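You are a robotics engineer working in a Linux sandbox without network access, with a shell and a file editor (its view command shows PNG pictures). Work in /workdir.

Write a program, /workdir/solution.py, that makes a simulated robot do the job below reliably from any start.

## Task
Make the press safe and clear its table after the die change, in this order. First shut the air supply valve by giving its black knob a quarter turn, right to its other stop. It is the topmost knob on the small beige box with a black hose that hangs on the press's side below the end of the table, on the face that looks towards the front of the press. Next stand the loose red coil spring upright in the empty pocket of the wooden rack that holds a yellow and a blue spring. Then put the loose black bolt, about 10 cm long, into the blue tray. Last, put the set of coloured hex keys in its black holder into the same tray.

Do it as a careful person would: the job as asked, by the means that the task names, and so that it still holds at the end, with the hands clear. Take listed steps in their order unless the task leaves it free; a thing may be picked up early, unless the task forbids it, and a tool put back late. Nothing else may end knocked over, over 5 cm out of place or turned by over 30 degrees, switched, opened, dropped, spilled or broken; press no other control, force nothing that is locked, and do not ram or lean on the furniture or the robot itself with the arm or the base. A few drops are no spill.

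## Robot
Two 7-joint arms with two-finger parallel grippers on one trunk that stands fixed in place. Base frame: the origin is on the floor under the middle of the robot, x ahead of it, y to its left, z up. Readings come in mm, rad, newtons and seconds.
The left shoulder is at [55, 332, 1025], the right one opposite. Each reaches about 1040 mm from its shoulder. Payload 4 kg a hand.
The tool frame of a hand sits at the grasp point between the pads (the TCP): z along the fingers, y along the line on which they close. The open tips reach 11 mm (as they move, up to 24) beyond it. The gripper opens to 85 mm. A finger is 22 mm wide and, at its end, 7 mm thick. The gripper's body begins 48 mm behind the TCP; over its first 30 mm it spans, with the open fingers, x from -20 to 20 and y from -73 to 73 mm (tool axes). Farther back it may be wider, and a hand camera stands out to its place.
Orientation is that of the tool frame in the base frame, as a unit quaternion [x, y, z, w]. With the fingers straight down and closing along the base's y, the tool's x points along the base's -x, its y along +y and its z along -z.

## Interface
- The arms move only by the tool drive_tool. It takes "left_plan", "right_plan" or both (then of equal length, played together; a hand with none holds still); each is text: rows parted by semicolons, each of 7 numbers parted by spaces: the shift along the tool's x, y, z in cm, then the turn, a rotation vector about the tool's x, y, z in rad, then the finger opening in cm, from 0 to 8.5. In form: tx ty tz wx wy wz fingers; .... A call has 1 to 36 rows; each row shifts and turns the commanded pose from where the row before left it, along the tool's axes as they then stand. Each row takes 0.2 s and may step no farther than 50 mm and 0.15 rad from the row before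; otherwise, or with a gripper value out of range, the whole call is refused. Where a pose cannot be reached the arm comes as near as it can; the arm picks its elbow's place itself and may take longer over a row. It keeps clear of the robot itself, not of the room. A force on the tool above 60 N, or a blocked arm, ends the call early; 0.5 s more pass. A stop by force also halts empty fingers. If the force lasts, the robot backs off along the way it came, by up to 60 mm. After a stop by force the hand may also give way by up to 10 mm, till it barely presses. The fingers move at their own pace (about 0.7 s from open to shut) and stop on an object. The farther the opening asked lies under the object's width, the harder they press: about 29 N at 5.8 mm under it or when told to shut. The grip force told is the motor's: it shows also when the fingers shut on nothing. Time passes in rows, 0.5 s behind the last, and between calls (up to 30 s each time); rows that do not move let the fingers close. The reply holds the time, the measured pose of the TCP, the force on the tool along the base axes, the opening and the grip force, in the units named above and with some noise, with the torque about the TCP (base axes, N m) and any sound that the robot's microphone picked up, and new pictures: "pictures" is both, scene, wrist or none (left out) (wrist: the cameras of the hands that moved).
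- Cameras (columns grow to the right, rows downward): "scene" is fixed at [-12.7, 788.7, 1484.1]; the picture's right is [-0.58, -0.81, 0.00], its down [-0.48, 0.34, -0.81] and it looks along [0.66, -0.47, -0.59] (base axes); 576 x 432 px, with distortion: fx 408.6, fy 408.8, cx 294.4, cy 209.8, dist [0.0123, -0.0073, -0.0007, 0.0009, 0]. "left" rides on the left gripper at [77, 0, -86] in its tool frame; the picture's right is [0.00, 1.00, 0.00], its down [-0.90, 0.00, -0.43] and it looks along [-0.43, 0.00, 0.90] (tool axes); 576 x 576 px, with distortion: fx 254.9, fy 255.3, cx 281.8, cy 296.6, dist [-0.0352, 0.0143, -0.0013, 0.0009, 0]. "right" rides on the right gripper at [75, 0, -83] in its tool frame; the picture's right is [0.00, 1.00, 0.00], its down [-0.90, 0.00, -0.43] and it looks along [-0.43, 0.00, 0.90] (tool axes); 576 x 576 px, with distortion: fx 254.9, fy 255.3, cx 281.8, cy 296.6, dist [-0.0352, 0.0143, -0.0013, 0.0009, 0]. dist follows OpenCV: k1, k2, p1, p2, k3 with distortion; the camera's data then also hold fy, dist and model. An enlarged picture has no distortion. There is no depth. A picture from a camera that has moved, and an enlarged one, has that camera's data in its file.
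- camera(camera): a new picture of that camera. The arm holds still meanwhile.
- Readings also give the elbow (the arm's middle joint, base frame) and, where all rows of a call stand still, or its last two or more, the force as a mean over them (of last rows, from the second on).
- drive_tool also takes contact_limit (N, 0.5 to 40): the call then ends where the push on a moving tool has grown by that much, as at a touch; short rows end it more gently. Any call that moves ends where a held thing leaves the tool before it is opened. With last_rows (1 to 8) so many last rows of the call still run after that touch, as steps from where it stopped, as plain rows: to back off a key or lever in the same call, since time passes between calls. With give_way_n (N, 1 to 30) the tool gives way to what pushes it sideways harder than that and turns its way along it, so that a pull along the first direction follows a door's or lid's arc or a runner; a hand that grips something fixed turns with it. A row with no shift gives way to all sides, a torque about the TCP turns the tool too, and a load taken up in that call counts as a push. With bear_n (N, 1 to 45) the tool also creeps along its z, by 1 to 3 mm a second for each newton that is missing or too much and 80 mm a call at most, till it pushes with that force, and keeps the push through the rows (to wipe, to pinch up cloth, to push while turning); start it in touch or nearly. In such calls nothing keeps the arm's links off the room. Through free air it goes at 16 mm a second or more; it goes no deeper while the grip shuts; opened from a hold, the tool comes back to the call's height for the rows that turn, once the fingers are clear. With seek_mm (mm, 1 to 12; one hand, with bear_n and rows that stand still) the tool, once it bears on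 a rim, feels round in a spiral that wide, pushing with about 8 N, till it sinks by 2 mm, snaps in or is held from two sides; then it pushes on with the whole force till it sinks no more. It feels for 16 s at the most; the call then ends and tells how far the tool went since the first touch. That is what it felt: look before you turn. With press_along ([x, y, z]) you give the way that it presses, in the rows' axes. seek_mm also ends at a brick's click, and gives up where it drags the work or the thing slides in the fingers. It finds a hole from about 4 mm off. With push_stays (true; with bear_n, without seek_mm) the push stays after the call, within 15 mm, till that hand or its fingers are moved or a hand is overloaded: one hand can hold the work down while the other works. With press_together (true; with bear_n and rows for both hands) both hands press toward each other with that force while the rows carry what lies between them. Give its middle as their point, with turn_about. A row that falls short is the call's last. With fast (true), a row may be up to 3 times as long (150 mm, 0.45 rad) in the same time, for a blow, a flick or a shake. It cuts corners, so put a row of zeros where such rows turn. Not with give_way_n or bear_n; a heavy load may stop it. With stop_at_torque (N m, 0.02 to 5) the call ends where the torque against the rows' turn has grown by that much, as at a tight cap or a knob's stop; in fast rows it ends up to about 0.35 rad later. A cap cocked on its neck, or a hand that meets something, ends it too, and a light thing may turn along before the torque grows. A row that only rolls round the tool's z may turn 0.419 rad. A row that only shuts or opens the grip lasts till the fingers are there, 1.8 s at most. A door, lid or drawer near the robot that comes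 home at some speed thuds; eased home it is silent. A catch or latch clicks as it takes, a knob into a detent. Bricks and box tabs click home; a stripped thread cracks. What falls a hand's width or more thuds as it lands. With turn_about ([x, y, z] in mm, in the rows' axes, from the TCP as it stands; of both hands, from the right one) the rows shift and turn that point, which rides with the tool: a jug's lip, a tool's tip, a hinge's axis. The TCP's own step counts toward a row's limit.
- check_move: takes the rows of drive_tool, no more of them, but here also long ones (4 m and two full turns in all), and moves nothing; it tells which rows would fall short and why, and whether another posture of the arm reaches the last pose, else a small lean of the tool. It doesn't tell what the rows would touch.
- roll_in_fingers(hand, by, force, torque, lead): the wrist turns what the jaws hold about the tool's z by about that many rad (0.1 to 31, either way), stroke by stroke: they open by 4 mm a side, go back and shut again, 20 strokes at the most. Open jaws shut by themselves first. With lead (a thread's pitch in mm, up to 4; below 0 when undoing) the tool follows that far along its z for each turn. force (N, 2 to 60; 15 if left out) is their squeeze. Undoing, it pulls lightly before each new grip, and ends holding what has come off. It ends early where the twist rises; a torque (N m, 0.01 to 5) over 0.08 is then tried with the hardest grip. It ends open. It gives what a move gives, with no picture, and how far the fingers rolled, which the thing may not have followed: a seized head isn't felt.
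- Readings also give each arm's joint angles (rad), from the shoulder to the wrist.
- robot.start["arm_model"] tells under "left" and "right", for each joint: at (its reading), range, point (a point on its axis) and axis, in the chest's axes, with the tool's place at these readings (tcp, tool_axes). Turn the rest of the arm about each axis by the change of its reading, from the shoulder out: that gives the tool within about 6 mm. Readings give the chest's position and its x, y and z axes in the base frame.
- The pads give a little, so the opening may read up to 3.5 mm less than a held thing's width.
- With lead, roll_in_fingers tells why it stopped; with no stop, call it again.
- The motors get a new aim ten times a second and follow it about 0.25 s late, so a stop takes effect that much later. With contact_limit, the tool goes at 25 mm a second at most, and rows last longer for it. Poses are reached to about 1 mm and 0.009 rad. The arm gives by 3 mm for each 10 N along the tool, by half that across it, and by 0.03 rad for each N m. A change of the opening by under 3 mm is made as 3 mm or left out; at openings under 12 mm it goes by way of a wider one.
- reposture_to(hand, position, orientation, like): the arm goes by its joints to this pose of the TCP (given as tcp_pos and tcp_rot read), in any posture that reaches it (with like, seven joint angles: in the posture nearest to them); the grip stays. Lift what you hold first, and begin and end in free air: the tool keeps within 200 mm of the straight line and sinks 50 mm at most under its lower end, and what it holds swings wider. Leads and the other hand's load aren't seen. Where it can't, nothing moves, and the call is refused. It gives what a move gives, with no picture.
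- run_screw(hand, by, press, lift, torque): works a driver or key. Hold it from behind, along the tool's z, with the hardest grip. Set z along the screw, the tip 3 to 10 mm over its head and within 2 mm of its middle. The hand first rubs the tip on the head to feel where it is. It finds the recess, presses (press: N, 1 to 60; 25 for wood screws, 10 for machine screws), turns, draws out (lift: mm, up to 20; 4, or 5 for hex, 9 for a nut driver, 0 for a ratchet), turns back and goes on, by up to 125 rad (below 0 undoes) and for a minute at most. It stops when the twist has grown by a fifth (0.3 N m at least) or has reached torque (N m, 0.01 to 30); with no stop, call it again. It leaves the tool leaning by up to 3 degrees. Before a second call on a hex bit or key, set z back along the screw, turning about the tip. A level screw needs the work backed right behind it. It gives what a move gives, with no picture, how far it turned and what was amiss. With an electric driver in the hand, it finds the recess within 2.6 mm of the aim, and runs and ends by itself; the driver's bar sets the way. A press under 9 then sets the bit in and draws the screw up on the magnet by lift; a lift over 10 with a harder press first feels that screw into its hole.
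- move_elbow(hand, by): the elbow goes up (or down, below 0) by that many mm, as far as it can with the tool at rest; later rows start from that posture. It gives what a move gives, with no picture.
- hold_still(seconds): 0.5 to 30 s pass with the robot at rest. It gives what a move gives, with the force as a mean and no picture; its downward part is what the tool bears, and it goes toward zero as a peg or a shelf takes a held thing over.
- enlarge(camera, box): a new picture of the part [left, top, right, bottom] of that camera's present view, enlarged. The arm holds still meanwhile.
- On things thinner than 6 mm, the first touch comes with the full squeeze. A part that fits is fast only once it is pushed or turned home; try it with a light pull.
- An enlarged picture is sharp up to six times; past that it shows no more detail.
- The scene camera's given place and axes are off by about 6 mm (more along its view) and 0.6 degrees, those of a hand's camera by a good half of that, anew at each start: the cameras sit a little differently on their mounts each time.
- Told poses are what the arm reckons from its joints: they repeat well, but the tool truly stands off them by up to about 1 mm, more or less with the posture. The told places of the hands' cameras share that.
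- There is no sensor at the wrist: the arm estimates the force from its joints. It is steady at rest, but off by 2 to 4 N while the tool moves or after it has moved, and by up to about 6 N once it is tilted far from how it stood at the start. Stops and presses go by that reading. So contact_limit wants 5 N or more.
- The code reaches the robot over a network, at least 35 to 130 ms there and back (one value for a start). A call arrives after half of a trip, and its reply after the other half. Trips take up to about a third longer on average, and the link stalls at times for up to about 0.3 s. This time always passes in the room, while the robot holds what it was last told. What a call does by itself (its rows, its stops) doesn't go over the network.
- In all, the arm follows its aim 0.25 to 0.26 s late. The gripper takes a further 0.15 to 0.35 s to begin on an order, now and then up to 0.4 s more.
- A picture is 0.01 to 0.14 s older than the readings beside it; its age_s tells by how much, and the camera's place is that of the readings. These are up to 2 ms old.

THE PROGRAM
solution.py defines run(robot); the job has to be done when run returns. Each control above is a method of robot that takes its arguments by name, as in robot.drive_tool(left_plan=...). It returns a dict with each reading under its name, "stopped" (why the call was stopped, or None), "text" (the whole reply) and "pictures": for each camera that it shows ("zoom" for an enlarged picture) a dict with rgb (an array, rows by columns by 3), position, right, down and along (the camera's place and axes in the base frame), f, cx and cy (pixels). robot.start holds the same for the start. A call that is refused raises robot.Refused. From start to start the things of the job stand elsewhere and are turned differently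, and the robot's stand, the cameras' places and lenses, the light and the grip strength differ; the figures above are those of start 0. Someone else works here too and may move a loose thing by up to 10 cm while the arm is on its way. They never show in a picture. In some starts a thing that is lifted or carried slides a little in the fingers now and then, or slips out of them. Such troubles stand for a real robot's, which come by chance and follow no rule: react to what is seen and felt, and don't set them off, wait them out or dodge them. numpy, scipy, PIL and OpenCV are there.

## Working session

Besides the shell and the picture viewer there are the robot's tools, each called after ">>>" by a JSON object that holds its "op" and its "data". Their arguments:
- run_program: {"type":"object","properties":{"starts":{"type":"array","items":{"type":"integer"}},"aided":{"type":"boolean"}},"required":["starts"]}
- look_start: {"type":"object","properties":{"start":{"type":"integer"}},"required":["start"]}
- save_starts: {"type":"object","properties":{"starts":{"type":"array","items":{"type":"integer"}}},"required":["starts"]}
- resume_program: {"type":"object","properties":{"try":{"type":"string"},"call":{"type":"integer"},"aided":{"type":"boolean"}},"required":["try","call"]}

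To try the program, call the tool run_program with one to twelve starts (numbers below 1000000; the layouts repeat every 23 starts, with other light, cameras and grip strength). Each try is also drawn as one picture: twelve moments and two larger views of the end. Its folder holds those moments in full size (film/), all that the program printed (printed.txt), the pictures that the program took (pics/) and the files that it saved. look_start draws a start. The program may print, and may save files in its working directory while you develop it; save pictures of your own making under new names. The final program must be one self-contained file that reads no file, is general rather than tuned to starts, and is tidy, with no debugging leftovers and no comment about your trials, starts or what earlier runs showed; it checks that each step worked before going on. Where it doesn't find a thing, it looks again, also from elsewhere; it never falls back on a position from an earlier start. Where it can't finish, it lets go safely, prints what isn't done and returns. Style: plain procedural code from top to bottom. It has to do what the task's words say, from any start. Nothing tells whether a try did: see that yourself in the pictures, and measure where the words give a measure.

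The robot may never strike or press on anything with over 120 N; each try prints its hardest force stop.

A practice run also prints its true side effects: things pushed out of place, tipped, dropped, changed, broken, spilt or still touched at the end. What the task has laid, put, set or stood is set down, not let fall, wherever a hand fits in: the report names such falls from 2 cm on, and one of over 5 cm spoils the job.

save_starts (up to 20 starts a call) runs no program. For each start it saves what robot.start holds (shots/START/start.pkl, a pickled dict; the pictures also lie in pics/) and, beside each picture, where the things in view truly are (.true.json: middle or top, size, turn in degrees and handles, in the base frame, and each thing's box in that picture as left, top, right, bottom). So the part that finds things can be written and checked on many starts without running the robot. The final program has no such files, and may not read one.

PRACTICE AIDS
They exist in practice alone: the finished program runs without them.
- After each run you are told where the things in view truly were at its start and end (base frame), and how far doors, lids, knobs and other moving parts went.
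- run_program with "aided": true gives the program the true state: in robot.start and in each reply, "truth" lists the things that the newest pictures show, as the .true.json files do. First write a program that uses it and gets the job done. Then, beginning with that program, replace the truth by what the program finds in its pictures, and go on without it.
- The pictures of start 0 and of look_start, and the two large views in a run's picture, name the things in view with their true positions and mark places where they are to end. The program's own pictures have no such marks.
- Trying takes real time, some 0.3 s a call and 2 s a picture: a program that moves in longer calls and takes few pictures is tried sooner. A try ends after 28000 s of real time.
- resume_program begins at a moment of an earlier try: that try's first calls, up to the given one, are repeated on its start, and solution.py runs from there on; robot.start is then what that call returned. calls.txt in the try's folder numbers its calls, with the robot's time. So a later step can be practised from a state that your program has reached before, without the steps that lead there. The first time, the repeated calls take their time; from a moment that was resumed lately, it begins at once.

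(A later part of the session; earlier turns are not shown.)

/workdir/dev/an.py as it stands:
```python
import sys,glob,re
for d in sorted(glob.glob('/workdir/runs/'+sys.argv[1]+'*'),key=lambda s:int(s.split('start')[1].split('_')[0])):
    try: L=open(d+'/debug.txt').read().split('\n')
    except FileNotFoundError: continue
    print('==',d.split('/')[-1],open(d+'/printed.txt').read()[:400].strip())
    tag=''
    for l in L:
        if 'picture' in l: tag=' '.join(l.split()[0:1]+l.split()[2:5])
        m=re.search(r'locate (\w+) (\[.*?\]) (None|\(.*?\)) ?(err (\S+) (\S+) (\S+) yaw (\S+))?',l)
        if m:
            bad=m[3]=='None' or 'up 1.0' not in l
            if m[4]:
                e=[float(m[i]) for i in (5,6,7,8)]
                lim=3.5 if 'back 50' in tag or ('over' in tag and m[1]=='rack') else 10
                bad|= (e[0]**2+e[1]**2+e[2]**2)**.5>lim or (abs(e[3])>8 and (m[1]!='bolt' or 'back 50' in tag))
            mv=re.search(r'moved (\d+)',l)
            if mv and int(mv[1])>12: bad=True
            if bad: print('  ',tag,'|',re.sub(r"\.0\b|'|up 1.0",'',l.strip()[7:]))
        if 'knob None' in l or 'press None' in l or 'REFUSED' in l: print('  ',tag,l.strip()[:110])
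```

>>> {"op": "run_program", "data": {"starts": [243,473,496,497,498,499,503,505,484,485,489,491], "aided": true}}

```text
start 243: the program ran to its end; ended at 767 s after 280 calls; force stops 0; side effects: none; picture: runs/031_start243/film.png
truly, at the start (base frame, mm): air supply valve middle [626.0, -87.0, 533.0], turned to 45.0 degrees (shut -45.0, open 45.0); die spring middle [773.0, -325.0, 945.0], turned 114.0 degrees; free spring pocket top [765.0, -410.0, 911.0], turned 90.0 degrees; short slot bolt middle [739.0, -105.0, 950.0], turned 110.0 degrees; parts tray middle [1019.0, -10.0, 937.0], turned 74.0 degrees; hex key set middle [985.0, -260.0, 914.0], turned -165.0 degrees
truly, at the end (base frame, mm): air supply valve middle [626.0, -87.0, 533.0], turned to -45.0 degrees (shut -45.0, open 45.0); die spring middle [764.0, -412.0, 957.0], turned 107.0 degrees; free spring pocket top [765.0, -410.0, 911.0], turned 90.0 degrees; short slot bolt middle [953.0, -21.0, 954.0], turned 99.0 degrees; parts tray middle [1017.0, -11.0, 937.0], turned 75.0 degrees; hex key set middle [1046.0, -19.0, 918.0], turned -145.0 degrees
truly, parts that move: air supply valve turns from -45 (shut) to 45 (open) degrees: 45 at the start, -45 to 45 on the way, -45 at the end
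move-spring/r/c2/t30 move-bolt/r/c6/t55 SLIP move-bolt/r/c6/t55 move-bolt/r/c6/t55 SLIP move-bolt/r/c6/t55 move-keys/r/c4/t50 move-tray/l/c4/t60 move-tray/l/c3/t50 move-tray/l/c3/t50 move-keys/r/c5/t30 move-tray/l/c4/t60

start 473: the program ran to its end; ended at 487 s after 180 calls; force stops 0; side effects: none; picture: runs/031_start473/film.png
truly, at the start (base frame, mm): air supply valve middle [626.0, -87.0, 533.0], turned to 45.0 degrees (shut -45.0, open 45.0); die spring middle [773.0, -325.0, 945.0], turned 114.0 degrees; free spring pocket top [765.0, -410.0, 911.0], turned 90.0 degrees; short slot bolt middle [739.0, -105.0, 950.0], turned 110.0 degrees; parts tray middle [1019.0, -10.0, 937.0], turned 74.0 degrees; hex key set middle [985.0, -260.0, 914.0], turned -165.0 degrees
truly, at the end (base frame, mm): air supply valve middle [626.0, -87.0, 533.0], turned to -45.0 degrees (shut -45.0, open 45.0); die spring middle [764.0, -410.0, 957.0], turned 108.0 degrees; free spring pocket top [765.0, -410.0, 911.0], turned 90.0 degrees; short slot bolt middle [954.0, -15.0, 954.0], turned 108.0 degrees; parts tray middle [1013.0, -8.0, 937.0], turned 74.0 degrees; hex key set middle [1046.0, -5.0, 918.0], turned -147.0 degrees
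truly, parts that move: air supply valve turns from -45 (shut) to 45 (open) degrees: 45 at the start, -45 to 45 on the way, -45 at the end
move-spring/r/c2/t30 move-bolt/r/c6/t55 move-keys/r/c4/t50 move-tray/l/c4/t60 move-tray/l/c4/t60 move-keys/r/c7/t35 move-tray/l/c4/t60

start 496: the program ran to its end; ended at 490 s after 181 calls; force stops 0; side effects: none; picture: runs/031_start496/film.png
truly, at the start (base frame, mm): air supply valve middle [626.0, -87.0, 533.0], turned to 45.0 degrees (shut -45.0, open 45.0); die spring middle [773.0, -325.0, 945.0], turned 114.0 degrees; free spring pocket top [765.0, -410.0, 911.0], turned 90.0 degrees; short slot bolt middle [739.0, -105.0, 950.0], turned 110.0 degrees; parts tray middle [1019.0, -10.0, 937.0], turned 74.0 degrees; hex key set middle [985.0, -260.0, 914.0], turned -165.0 degrees
truly, at the end (base frame, mm): air supply valve middle [626.0, -87.0, 533.0], turned to -45.0 degrees (shut -45.0, open 45.0); die spring middle [763.0, -411.0, 957.0], turned 108.0 degrees; free spring pocket top [765.0, -410.0, 911.0], turned 90.0 degrees; short slot bolt middle [961.0, -22.0, 954.0], turned 110.0 degrees; parts tray middle [1021.0, -13.0, 937.0], turned 74.0 degrees; hex key set middle [1053.0, -10.0, 918.0], turned -155.0 degrees
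truly, parts that move: air supply valve turns from -45 (shut) to 45 (open) degrees: 45 at the start, -45 to 45 on the way, -45 at the end
move-spring/r/c2/t30 move-bolt/r/c6/t55 move-keys/r/c4/t50 move-tray/l/c4/t60 move-tray/l/c4/t60 move-keys/r/c6/t35 move-tray/l/c4/t60

start 497: the program ran to its end; ended at 488 s after 185 calls; force stops 0; side effects: none; picture: runs/031_start497/film.png
truly, at the start (base frame, mm): air supply valve middle [626.0, -137.0, 533.0], turned to 45.0 degrees (shut -45.0, open 45.0); die spring middle [907.0, -317.0, 945.0], turned 18.0 degrees; free spring pocket top [764.0, -460.0, 911.0], turned 90.0 degrees; short slot bolt middle [769.0, -21.0, 950.0], turned -78.0 degrees; parts tray middle [999.0, -48.0, 937.0], turned 9.0 degrees; hex key set middle [1033.0, -410.0, 914.0], turned -157.0 degrees
truly, at the end (base frame, mm): air supply valve middle [626.0, -137.0, 533.0], turned to -45.0 degrees (shut -45.0, open 45.0); die spring middle [768.0, -461.0, 957.0], turned 12.0 degrees; free spring pocket top [765.0, -460.0, 911.0], turned 90.0 degrees; short slot bolt middle [985.0, -112.0, 954.0], turned -88.0 degrees; parts tray middle [996.0, -48.0, 937.0], turned 10.0 degrees; hex key set middle [992.0, -18.0, 918.0], turned -161.0 degrees
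truly, parts that move: air supply valve turns from -45 (shut) to 45 (open) degrees: 45 at the start, -45 to 45 on the way, -45 at the end
move-spring/r/c2/t40 move-bolt/r/c5/t60 drag-keys/r/c5/t64 move-keys/r/c4/t50 move-tray/r/c4/t55 move-keys/r/c6/t35 move-tray/r/c4/t55

start 498: the program ran to its end; ended at 467 s after 177 calls; force stops 0; side effects: none; picture: runs/031_start498/film.png
truly, at the start (base frame, mm): air supply valve middle [626.0, -87.0, 533.0], turned to 45.0 degrees (shut -45.0, open 45.0); die spring middle [727.0, -317.0, 945.0], turned 88.0 degrees; free spring pocket top [765.0, -410.0, 911.0], turned 90.0 degrees; short slot bolt middle [801.0, -27.0, 950.0], turned 152.0 degrees; parts tray middle [939.0, -39.0, 937.0], turned 179.0 degrees; hex key set middle [821.0, -243.0, 914.0], turned -85.0 degrees
truly, at the end (base frame, mm): air supply valve middle [626.0, -87.0, 533.0], turned to -45.0 degrees (shut -45.0, open 45.0); die spring middle [764.0, -411.0, 957.0], turned 66.0 degrees; free spring pocket top [765.0, -410.0, 911.0], turned 90.0 degrees; short slot bolt middle [916.0, -101.0, 954.0], turned 158.0 degrees; parts tray middle [939.0, -40.0, 937.0], turned 179.0 degrees; hex key set middle [940.0, -11.0, 918.0], turned 9.0 degrees
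truly, parts that move: air supply valve turns from -45 (shut) to 45 (open) degrees: 45 at the start, -45 to 45 on the way, -45 at the end
move-spring/r/c2/t30 SLIP move-spring/r/c2/t30 move-bolt/r/c5/t45 move-keys/r/c6/t45 move-tray/r/c3/t45 move-keys/r/c6/t35 move-tray/r/c3/t45

start 499: the program ran to its end; ended at 419 s after 171 calls; force stops 0; side effects: none; picture: runs/031_start499/film.png
truly, at the start (base frame, mm): air supply valve middle [626.0, -137.0, 533.0], turned to 45.0 degrees (shut -45.0, open 45.0); die spring middle [726.0, -361.0, 945.0], turned 120.0 degrees; free spring pocket top [764.0, -460.0, 911.0], turned 90.0 degrees; short slot bolt middle [789.0, -148.0, 950.0], turned -38.0 degrees; parts tray middle [1004.0, -53.0, 937.0], turned -48.0 degrees; hex key set middle [1054.0, -427.0, 914.0], turned -36.0 degrees
truly, at the end (base frame, mm): air supply valve middle [626.0, -137.0, 533.0], turned to -45.0 degrees (shut -45.0, open 45.0); die spring middle [765.0, -460.0, 957.0], turned 109.0 degrees; free spring pocket top [764.0, -460.0, 911.0], turned 90.0 degrees; short slot bolt middle [947.0, -80.0, 954.0], turned -32.0 degrees; parts tray middle [1005.0, -55.0, 937.0], turned -47.0 degrees; hex key set middle [1030.0, -48.0, 918.0], turned 3.0 degrees
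truly, parts that move: air supply valve turns from -45 (shut) to 45 (open) degrees: 45 at the start, -45 to 45 on the way, -45 at the end
move-spring/r/c2/t30 move-bolt/r/c5/t50 move-keys/r/c8/t65 move-tray/r/c5/t55 move-keys/r/c6/t35 move-tray/r/c5/t55

start 503: the program ran to its end; ended at 540 s after 221 calls; force stops 0; side effects: none; picture: runs/031_start503/film.png
truly, at the start (base frame, mm): air supply valve middle [576.0, -137.0, 533.0], turned to 45.0 degrees (shut -45.0, open 45.0); die spring middle [666.0, -344.0, 945.0], turned 65.0 degrees; free spring pocket top [714.0, -460.0, 911.0], turned 90.0 degrees; short slot bolt middle [721.0, -185.0, 950.0], turned 148.0 degrees; parts tray middle [1008.0, -53.0, 937.0], turned 98.0 degrees; hex key set middle [913.0, -278.0, 914.0], turned -52.0 degrees
truly, at the end (base frame, mm): air supply valve middle [576.0, -137.0, 533.0], turned to -45.0 degrees (shut -45.0, open 45.0); die spring middle [715.0, -461.0, 957.0], turned 58.0 degrees; free spring pocket top [714.0, -460.0, 911.0], turned 90.0 degrees; short slot bolt middle [962.0, -84.0, 954.0], turned 165.0 degrees; parts tray middle [1015.0, -52.0, 937.0], turned 99.0 degrees; hex key set middle [1045.0, -47.0, 918.0], turned 59.0 degrees
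truly, parts that move: air supply valve turns from -45 (shut) to 45 (open) degrees: 45 at the start, -45 to 45 on the way, -45 at the end
move-spring/r/c2/t30 SLIP move-spring/r/c2/t30 SLIP move-spring/r/c2/t30 move-bolt/r/c6/t55 move-keys/r/c5/t60 move-tray/r/c4/t60 move-tray/r/c3/t25 move-keys/r/c5/t20 move-tray/r/c4/t55

start 505: the program ran to its end; ended at 466 s after 184 calls; force stops 0; side effects: none; picture: runs/031_start505/film.png
truly, at the start (base frame, mm): air supply valve middle [576.0, -137.0, 533.0], turned to 45.0 degrees (shut -45.0, open 45.0); die spring middle [855.0, -364.0, 945.0], turned 161.0 degrees; free spring pocket top [714.0, -460.0, 911.0], turned 90.0 degrees; short slot bolt middle [723.0, -102.0, 950.0], turned 170.0 degrees; parts tray middle [903.0, -43.0, 937.0], turned 11.0 degrees; hex key set middle [943.0, -428.0, 914.0], turned 49.0 degrees
truly, at the end (base frame, mm): air supply valve middle [576.0, -137.0, 533.0], turned to -45.0 degrees (shut -45.0, open 45.0); die spring middle [714.0, -459.0, 957.0], turned 169.0 degrees; free spring pocket top [714.0, -460.0, 911.0], turned 90.0 degrees; short slot bolt middle [870.0, 12.0, 954.0], turned -166.0 degrees; parts tray middle [904.0, -44.0, 937.0], turned 11.0 degrees; hex key set middle [911.0, -72.0, 918.0], turned 11.0 degrees
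truly, parts that move: air supply valve turns from -45 (shut) to 45 (open) degrees: 45 at the start, -45 to 45 on the way, -45 at the end
move-spring/r/c2/t35 move-bolt/r/c5/t45 drag-keys/r/c5/t44 move-keys/r/c5/t45 move-tray/r/c3/t45 move-keys/r/c5/t30 move-tray/r/c3/t45

start 484: the program ran to its end; ended at 441 s after 180 calls; force stops 0; side effects: none; picture: runs/031_start484/film.png
truly, at the start (base frame, mm): air supply valve middle [626.0, -37.0, 533.0], turned to 45.0 degrees (shut -45.0, open 45.0); die spring middle [885.0, -282.0, 945.0], turned 160.0 degrees; free spring pocket top [765.0, -360.0, 911.0], turned 90.0 degrees; short slot bolt middle [693.0, -98.0, 950.0], turned 54.0 degrees; parts tray middle [983.0, 76.0, 937.0], turned -79.0 degrees; hex key set middle [950.0, -166.0, 914.0], turned -72.0 degrees
truly, at the end (base frame, mm): air supply valve middle [626.0, -37.0, 533.0], turned to -45.0 degrees (shut -45.0, open 45.0); die spring middle [765.0, -360.0, 957.0], turned -172.0 degrees; free spring pocket top [765.0, -360.0, 911.0], turned 90.0 degrees; short slot bolt middle [920.0, 88.0, 954.0], turned 72.0 degrees; parts tray middle [983.0, 76.0, 937.0], turned -78.0 degrees; hex key set middle [1010.0, 95.0, 918.0], turned 33.0 degrees
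truly, parts that move: air supply valve turns from -45 (shut) to 45 (open) degrees: 45 at the start, -45 to 45 on the way, -45 at the end
move-spring/r/c2/t50 move-bolt/l/c6/t45 move-keys/l/c9/t65 move-tray/r/c3/t60 move-keys/r/c5/t30 move-tray/r/c3/t60

start 485: the program ran to its end; ended at 624 s after 257 calls; force stops 0; side effects: none; picture: runs/031_start485/film.png
truly, at the start (base frame, mm): air supply valve middle [626.0, -86.0, 533.0], turned to 45.0 degrees (shut -45.0, open 45.0); die spring middle [736.0, -232.0, 945.0], turned -11.0 degrees; free spring pocket top [765.0, -410.0, 911.0], turned 90.0 degrees; short slot bolt middle [771.0, -46.0, 950.0], turned -179.0 degrees; parts tray middle [946.0, -2.0, 937.0], turned 17.0 degrees; hex key set middle [990.0, -369.0, 914.0], turned -72.0 degrees
truly, at the end (base frame, mm): air supply valve middle [626.0, -86.0, 533.0], turned to -45.0 degrees (shut -45.0, open 45.0); die spring middle [764.0, -409.0, 957.0], turned -28.0 degrees; free spring pocket top [765.0, -410.0, 911.0], turned 90.0 degrees; short slot bolt middle [903.0, 45.0, 954.0], turned -162.0 degrees; parts tray middle [943.0, -5.0, 937.0], turned 19.0 degrees; hex key set middle [953.0, -34.0, 918.0], turned 20.0 degrees
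truly, parts that move: air supply valve turns from -45 (shut) to 45 (open) degrees: 45 at the start, -45 to 45 on the way, -45 at the end
move-spring/r/c2/t30 move-bolt/l/c5/t50 SLIP move-bolt/l/c5/t50 drag-keys/r/c8/t56 move-keys/r/c6/t65 move-tray/r/c3/t55 move-tray/r/c3/t40 move-keys/r/c5/t30 move-keys/r/c5/t30 move-keys/r/c5/t30 move-tray/r/c3/t55

start 489: the program ran to its end; ended at 545 s after 210 calls; force stops 0; side effects: none; picture: runs/031_start489/film.png
truly, at the start (base frame, mm): air supply valve middle [626.0, -87.0, 533.0], turned to 45.0 degrees (shut -45.0, open 45.0); die spring middle [904.0, -312.0, 945.0], turned -83.0 degrees; free spring pocket top [765.0, -410.0, 911.0], turned 90.0 degrees; short slot bolt middle [760.0, 74.0, 950.0], turned 1.0 degrees; parts tray middle [1007.0, -14.0, 937.0], turned -62.0 degrees; hex key set middle [985.0, -222.0, 914.0], turned -94.0 degrees
truly, at the end (base frame, mm): air supply valve middle [626.0, -87.0, 533.0], turned to -45.0 degrees (shut -45.0, open 45.0); die spring middle [766.0, -411.0, 957.0], turned -73.0 degrees; free spring pocket top [765.0, -410.0, 911.0], turned 90.0 degrees; short slot bolt middle [943.0, -24.0, 954.0], turned -2.0 degrees; parts tray middle [1005.0, -14.0, 937.0], turned -61.0 degrees; hex key set middle [1027.0, 12.0, 918.0], turned -132.0 degrees
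truly, parts that move: air supply valve turns from -45 (shut) to 45 (open) degrees: 45 at the start, -45 to 45 on the way, -45 at the end
move-spring/r/c2/t40 move-bolt/r/c6/t55 drag-keys/r/c5/t60 drag-keys/r/c5/t44 move-keys/r/c5/t50 move-tray/r/c4/t60 move-tray/r/c3/t30 move-keys/r/c5/t25 move-tray/r/c4/t60

start 491: the program ran to its end; ended at 554 s after 225 calls; force stops 0; side effects: none; picture: runs/031_start491/film.png
truly, at the start (base frame, mm): air supply valve middle [626.0, -36.0, 533.0], turned to 45.0 degrees (shut -45.0, open 45.0); die spring middle [790.0, -248.0, 945.0], turned -91.0 degrees; free spring pocket top [765.0, -360.0, 911.0], turned 90.0 degrees; short slot bolt middle [734.0, -12.0, 950.0], turned 54.0 degrees; parts tray middle [1015.0, 49.0, 937.0], turned 103.0 degrees; hex key set middle [965.0, -285.0, 914.0], turned -104.0 degrees
truly, at the end (base frame, mm): air supply valve middle [626.0, -36.0, 533.0], turned to -45.0 degrees (shut -45.0, open 45.0); die spring middle [763.0, -360.0, 957.0], turned -101.0 degrees; free spring pocket top [765.0, -360.0, 911.0], turned 90.0 degrees; short slot bolt middle [955.0, 57.0, 954.0], turned 73.0 degrees; parts tray middle [1016.0, 50.0, 937.0], turned 104.0 degrees; hex key set middle [1042.0, 69.0, 918.0], turned -146.0 degrees
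truly, parts that move: air supply valve turns from -45 (shut) to 45 (open) degrees: 45 at the start, -45 to 45 on the way, -45 at the end
move-spring/r/c2/t30 move-bolt/l/c6/t55 drag-keys/r/c6/t56 move-keys/r/c6/t50 move-tray/r/c4/t60 move-tray/r/c3/t55 move-tray/r/c3/t30 move-keys/r/c5/t30 move-tray/r/c4/t60
```

```bash
cd /workdir/dev; python an.py 031 2>&1 | cut -c1-200 | head -70; echo; grep -n "stopped" ../runs/031_start491/debug.txt | cut -c1-230
```

```text
== 031_start243 move-spring/r/c2/t30 move-bolt/r/c6/t55 SLIP move-bolt/r/c6/t55 move-bolt/r/c6/t55 SLIP move-bolt/r/c6/t55 move-keys/r/c4/t50 move-tray/l/c4/t60 move-tray/l/c3/t50 move-tray/l/c3/t50 m
   [22] stock | keys [0.41] None   8.8s
   [51] stock | keys [0.4] None   9.1s
   [71] stock | keys [0.4] None   10.4s
   [87] stock | keys [0.39] None   10.6s
   [109] stock | keys [0.4] None   12.4s
   [125] stock | keys [0.41] None   10.8s
   [146] stock | keys [0.4] None   16.9s
   [187] tray left tray | tray [0.59] ([953, 3, 938], 85, ) err 2.3 2.3 0 yaw 0.3 moved 44 0.7s
== 031_start473 move-spring/r/c2/t30 move-bolt/r/c6/t55 move-keys/r/c4/t50 move-tray/l/c4/t60 move-tray/l/c4/t60 move-keys/r/c7/t35 move-tray/l/c4/t60
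   [21] stock | keys [0.41] None   8.7s
   [50] stock | keys [0.42] None   9.3s
   [70] stock | keys [0.41] None   10.0s
   [168] tray back 50 | tray [0.54] ([812, -14, 938], 76, ) err -2.5 -6.4 0 yaw -0.1 moved 7 0.5s
== 031_start484 move-spring/r/c2/t50 move-bolt/l/c6/t45 move-keys/l/c9/t65 move-tray/r/c3/t60 move-keys/r/c5/t30 move-tray/r/c3/t60
== 031_start485 move-spring/r/c2/t30 move-bolt/l/c5/t50 SLIP move-bolt/l/c5/t50 drag-keys/r/c8/t56 move-keys/r/c6/t65 move-tray/r/c3/t55 move-tray/r/c3/t40 move-keys/r/c5/t30 move-keys/r/c5/t30 move-k
   [151] keys left keys | keys [0.54] ([757, -268, 914], 0, ) err 2.1 -1.7 0 yaw -0.2 moved 13 0.5s
   [163] tray back 50 | tray [0.36, 0.36] ([946, -6, 937], 19, ) err -1.4 -3.9 -0 yaw 2.4 moved 10 1.9s
   [198] keys back 50 | keys [0.1, 0.53] ([711, -219, 914], 0, ) err 6 -0.4 0 yaw -0 moved 66 5.6s
   [245] tray back 50 | tray [0.37, 0.37] ([807, -4, 938], 19, ) err 0.2 -4 0 yaw 2.3 moved 9 1.7s
== 031_start489 move-spring/r/c2/t40 move-bolt/r/c6/t55 drag-keys/r/c5/t60 drag-keys/r/c5/t44 move-keys/r/c5/t50 move-tray/r/c4/t60 move-tray/r/c3/t30 move-keys/r/c5/t25 move-tray/r/c4/t60
   [98] keys back 50 | keys [0.08, 0.7] ([939, -245, 914], -94, ) err -1.9 0.5 0 yaw -0.2 moved 52 6.6s
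== 031_start491 move-spring/r/c2/t30 move-bolt/l/c6/t55 drag-keys/r/c6/t56 move-keys/r/c6/t50 move-tray/r/c4/t60 move-tray/r/c3/t55 move-tray/r/c3/t30 move-keys/r/c5/t30 move-tray/r/c4/t60
   [175] tray back 50 | tray [0.52] ([798, 33, 938], 99, ) err -1.4 6.3 0 yaw 0.1 moved 7 0.5s
== 031_start496 move-spring/r/c2/t30 move-bolt/r/c6/t55 move-keys/r/c4/t50 move-tray/l/c4/t60 move-tray/l/c4/t60 move-keys/r/c6/t35 move-tray/l/c4/t60
   [20] stock | keys [0.42] None   9.0s
   [49] stock | keys [0.41] None   9.9s
   [69] stock | keys [0.41] None   12.2s
   [90] stock | keys [0.4] None   11.2s
   [126] tray back 50 | tray [0.57] ([1023, -10, 938], 75, ) err 1 -3.9 0 yaw 0.9 moved 7 0.5s
== 031_start497 move-spring/r/c2/t40 move-bolt/r/c5/t60 drag-keys/r/c5/t64 move-keys/r/c4/t50 move-tray/r/c4/t55 move-keys/r/c6/t35 move-tray/r/c4/t55
== 031_start498 move-spring/r/c2/t30 SLIP move-spring/r/c2/t30 move-bolt/r/c5/t45 move-keys/r/c6/t45 move-tray/r/c3/t45 move-keys/r/c6/t35 move-tray/r/c3/t45
   [104] stock | bolt [0.55] ([927, -99, 954], 88, ) err -9.5 -5.7 0 yaw 19.7 BAD moved 18 0.6s
   [123] stock | bolt [0.55] ([928, -100, 954], 83, ) err -10.4 -5.7 0 yaw 15 BAD moved 2 0.5s
   [129] tray back 50 | tray [0.44, 0.44] ([938, -43, 938], 179, ) err 0.7 4.1 0 yaw -0.1 moved 3 2.9s
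== 031_start499 move-spring/r/c2/t30 move-bolt/r/c5/t50 move-keys/r/c8/t65 move-tray/r/c5/t55 move-keys/r/c6/t35 move-tray/r/c5/t55
== 031_start503 move-spring/r/c2/t30 SLIP move-spring/r/c2/t30 SLIP move-spring/r/c2/t30 move-bolt/r/c6/t55 move-keys/r/c5/t60 move-tray/r/c4/t60 move-tray/r/c3/t25 move-keys/r/c5/t20 move-tray/r/c4/t
   [151] tray back 50 | tray [0.53] ([1015, -52, 938], 98, ) err 0.4 -7.1 0 yaw 0.4 moved 3 0.6s
   [163] stock | bolt [0.69] ([753, -81, 954], 70, ) err -0.2 -6.1 -0 yaw -4 moved 13 0.6s
   [169] tray back 50 | tray [0.56] ([808, -56, 938], 97, ) err -0.6 -3.6 0 yaw 0.1 moved 2 0.7s
== 031_start505 move-spring/r/c2/t35 move-bolt/r/c5/t45 drag-keys/r/c5/t44 move-keys/r/c5/t45 move-tray/r/c3/t45 move-keys/r/c5/t30 move-tray/r/c3/t45

30:  [35] 103.3 drive l [619.7  -4.7 531.6] w15.3 g17.5 F[-1.8, -2.8, -0.9] stopped in row 34 (left hand): the torque grew by the amount asked; the commanded pose is  
59:  [63] 153.8 drive r [ 758.5 -359.4  991.4] w38.7 g24.1 F[1.7, -0.8, 2.2] stopped in row 10 (right hand): the force on the tool changed by as much as was asked; the 
87:  [86] 201.5 drive l [942.9  58.3 991.8] w15.6 g24.5 F[0.3, -2.5, 0.5] stopped in row 9 (left hand): the force on the tool changed by as much as was asked; the c 
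110:  [106] 251.0 drive r [ 952.9 -278.8  950.5] w0.0 g14.9 F[4.1, -0.7, 2.0] stopped in row 10 (right hand): the force on the tool changed by as much as was asked; the 
136:  [125] 303.6 drive r [ 732.2 -216.   925.5] w36.0 g24.9 F[3.9, 0.1, 2.3] stopped in row 9 (right hand): the force on the tool changed by as much as was asked; the  
159:  [143] 364.6 drive r [922.4 -45.1 989.2] w5.7 g23.1 F[5.7, 0.5, -6.1] stopped in row 11 (right hand): the force on the tool changed by as much as was asked; the 
236:  [200] 498.2 drive r [780.9  49.9 934.1] w36.0 g25.1 F[1.5, 0.4, 1.5] stopped in row 11 (right hand): the force on the tool changed by as much as was asked; the 
```

```bash
cd /workdir; sed -n '/\[146\]/,/\[160\]/p' runs/031_start243/debug.txt | cut -c1-200; echo; sed -n '/\[90\] pic/,/\[105\]/p' runs/031_start496/debug.txt | cut -c1-200; cat dev/g1.py | head -40
```

```text
  [146] picture stock
     locate rack [0.52] ([822.0, -409.0, 922.0], 1, 'up 1.0') err -1.0 0.7 0.0 yaw 0.6 moved 2 0.7s
     locate tray [0.44, 0.44] ([1017.0, -13.0, 938.0], 74, 'up 1.0') err -3.2 1.4 0.0 yaw -0.0 moved 5 4.2s
     locate spring [0.53] ([764.0, -412.0, 956.0], 6, 'up 1.0') err -0.3 -0.2 -0.5 yaw 0.0 moved 1 0.5s
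     locate keys [0.4] None   16.9s
     locate bolt [0.41, 0.43] ([964.0, -13.0, 954.0], -4, 'up 1.0') err 5.8 -7.2 -0.0 yaw -14.0 BAD moved 12 4.9s
  [148] picture stock
     locate keys [0.43] ([981.0, -262.0, 914.0], -164, 'up 1.0') err 3.9 0.9 0.0 yaw 1.5  8.3s
PLAN move-keys/r/c4/t50 from [ 981.44 -261.88  900.  ] to [ 739.91 -268.81  900.  ]
  [149] 421.0 drive r [ 633.3 -382.3 1150. ] w64.1 g0.0 F[-0.5, 1.7, 0.3]  
  [151] 424.6 drive r [ 920.4 -280.3 1044.7] w64.1 g0.1 F[-1.0, -0.4, 0.3]  
  [152] picture keys back 130 keys [ 985. -260.  914.] -165
     locate keys [0.59] ([987.0, -259.0, 914.0], -165, 'up 1.0') err -1.8 -0.4 0.0 yaw 0.0 moved 6 0.4s
  [153] 426.5 drive r [ 957.5 -266.1  973.7] w64.1 g0.1 F[-0.7, 0.4, -0.3]  
  [154] picture keys back 50 keys [ 985. -260.  914.] -165
     locate keys [0.6] ([986.0, -260.0, 914.0], -165, 'up 1.0') err -0.7 -0.2 0.0 yaw 0.0 moved 1 0.4s
  [155] 429.5 drive r [ 976.9 -262.1  926.2] w64.1 g0.1 F[-0.5, 0.0, -1.1]  
  [156] 430.9 drive r [ 977.3 -262.2  927.1] w36.0 g25.3 F[-0.3, 0.1, -0.7]  
  [157] 432.0 drive r [ 977.  -262.6  946.7] w36.0 g24.9 F[-1.4, 0.3, -2.4]  
  [158] 434.6 drive r [ 730.8 -268.6  947.9] w36.0 g24.6 F[0.4, 1.2, -2.5]  
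  [159] 435.4 drive r [ 731.2 -268.6  947.6] w36.0 g25.3 F[0.5, 1.1, -2.5]  
  [160] 436.3 drive r [ 731.6 -268.9  936.7] w36.0 g24.3 F[0.7, 1.0, -2.1]  

  [90] picture stock
     locate rack [0.53] ([821.0, -409.0, 922.0], 1, 'up 1.0') err -1.6 0.7 0.0 yaw 0.5 moved 2 0.8s
     locate tray [0.44, 0.44] ([1016.0, -14.0, 938.0], 74, 'up 1.0') err -4.3 1.6 0.0 yaw -0.1 moved 7 2.1s
     locate spring [0.55] ([762.0, -410.0, 956.0], 5, 'up 1.0') err 0.8 0.5 -0.5 yaw 0.0 moved 1 0.6s
     locate keys [0.4] None   11.2s
     locate bolt [0.41, 0.41] ([956.0, -17.0, 954.0], 18, 'up 1.0') err 3.6 2.3 0.0 yaw -1.9 moved 5 4.1s
  [92] picture stock
     locate keys [0.45] ([981.0, -263.0, 914.0], -165, 'up 1.0') err 4.2 1.6 0.0 yaw 0.3  8.5s
PLAN move-keys/r/c4/t50 from [ 981.36 -262.61  900.  ] to [ 738.75 -265.95  900.  ]
  [93] 272.6 drive r [ 631.8 -380.7 1149.8] w64.0 g0.1 F[1.5, 0.5, -0.6]  
  [95] 276.2 drive r [ 919.8 -279.5 1045.5] w64.0 g0.1 F[0.6, 0.2, 0.9]  
  [96] picture keys back 130 keys [ 985. -260.  914.] -165
     locate keys [0.57] ([986.0, -260.0, 914.0], -165, 'up 1.0') err -1.2 0.5 0.0 yaw -0.3 moved 6 0.4s
  [97] 278.3 drive r [ 957.3 -268.7  973. ] w64.0 g0.1 F[0.9, 0.5, -0.2]  
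  [98] picture keys back 50 keys [ 985. -260.  914.] -165
     locate keys [0.59] ([985.0, -261.0, 914.0], -165, 'up 1.0') err 0.4 1.1 0.0 yaw -0.2 moved 2 0.5s
  [99] 281.5 drive r [ 975.8 -263.   926.9] w64.0 g0.0 F[2.2, 0.4, 1.5]  
  [100] 283.3 drive r [ 975.7 -263.1  927.2] w36.0 g29.7 F[2.3, 0.5, 1.7]  
  [101] 284.3 drive r [ 976.3 -262.4  946.4] w36.0 g29.9 F[1.8, 0.3, -2.2]  
  [102] 286.6 drive r [ 729.6 -267.6  948.7] w36.0 g29.2 F[2.4, 1.1, -1.8]  
  [103] 287.4 drive r [ 730.3 -265.1  948.6] w36.0 g29.8 F[1.4, 1.6, -1.7]  
  [104] 288.4 drive r [ 729.5 -266.7  936.6] w36.0 g29.5 F[1.3, 1.8, -0.5]  
  [105] 290.7 drive r [ 730.9 -265.5  927.2] w36.0 g29.6 F[2.0, 1.9, 1.3] stopped in row 9 (right hand): the force on the tool changed by as much as was asked; the  
from vs import *
import sys
# g1.py run call name [half]
run,name=sys.argv[1],sys.argv[2]; calls=[int(c) for c in sys.argv[3].split(',')]; half=int(sys.argv[4]) if len(sys.argv)>4 else None
ims=[];labs=[]
for e in entries('/workdir/runs/'+run):
    if e['call'] in calls:
        v=view_of(e); state.press=e['press']; state.things=dict(e['things']); state.fallen={}
        T=truth_of(e).get(name); m=view_for(name,v,False)
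        print(e['call'],e['tag'],T is not None and agreement(m,thing_outline(name),T,1.5))
        ims.append(overlay(m,[(thing_outline(name),T,(0,255,0))] if T is not None else [],middle(name,T) if half else None,half,mask=True)); labs.append(f"{e['call']} {e['tag']}")
show(ims,min(3,len(ims)),labs)
```

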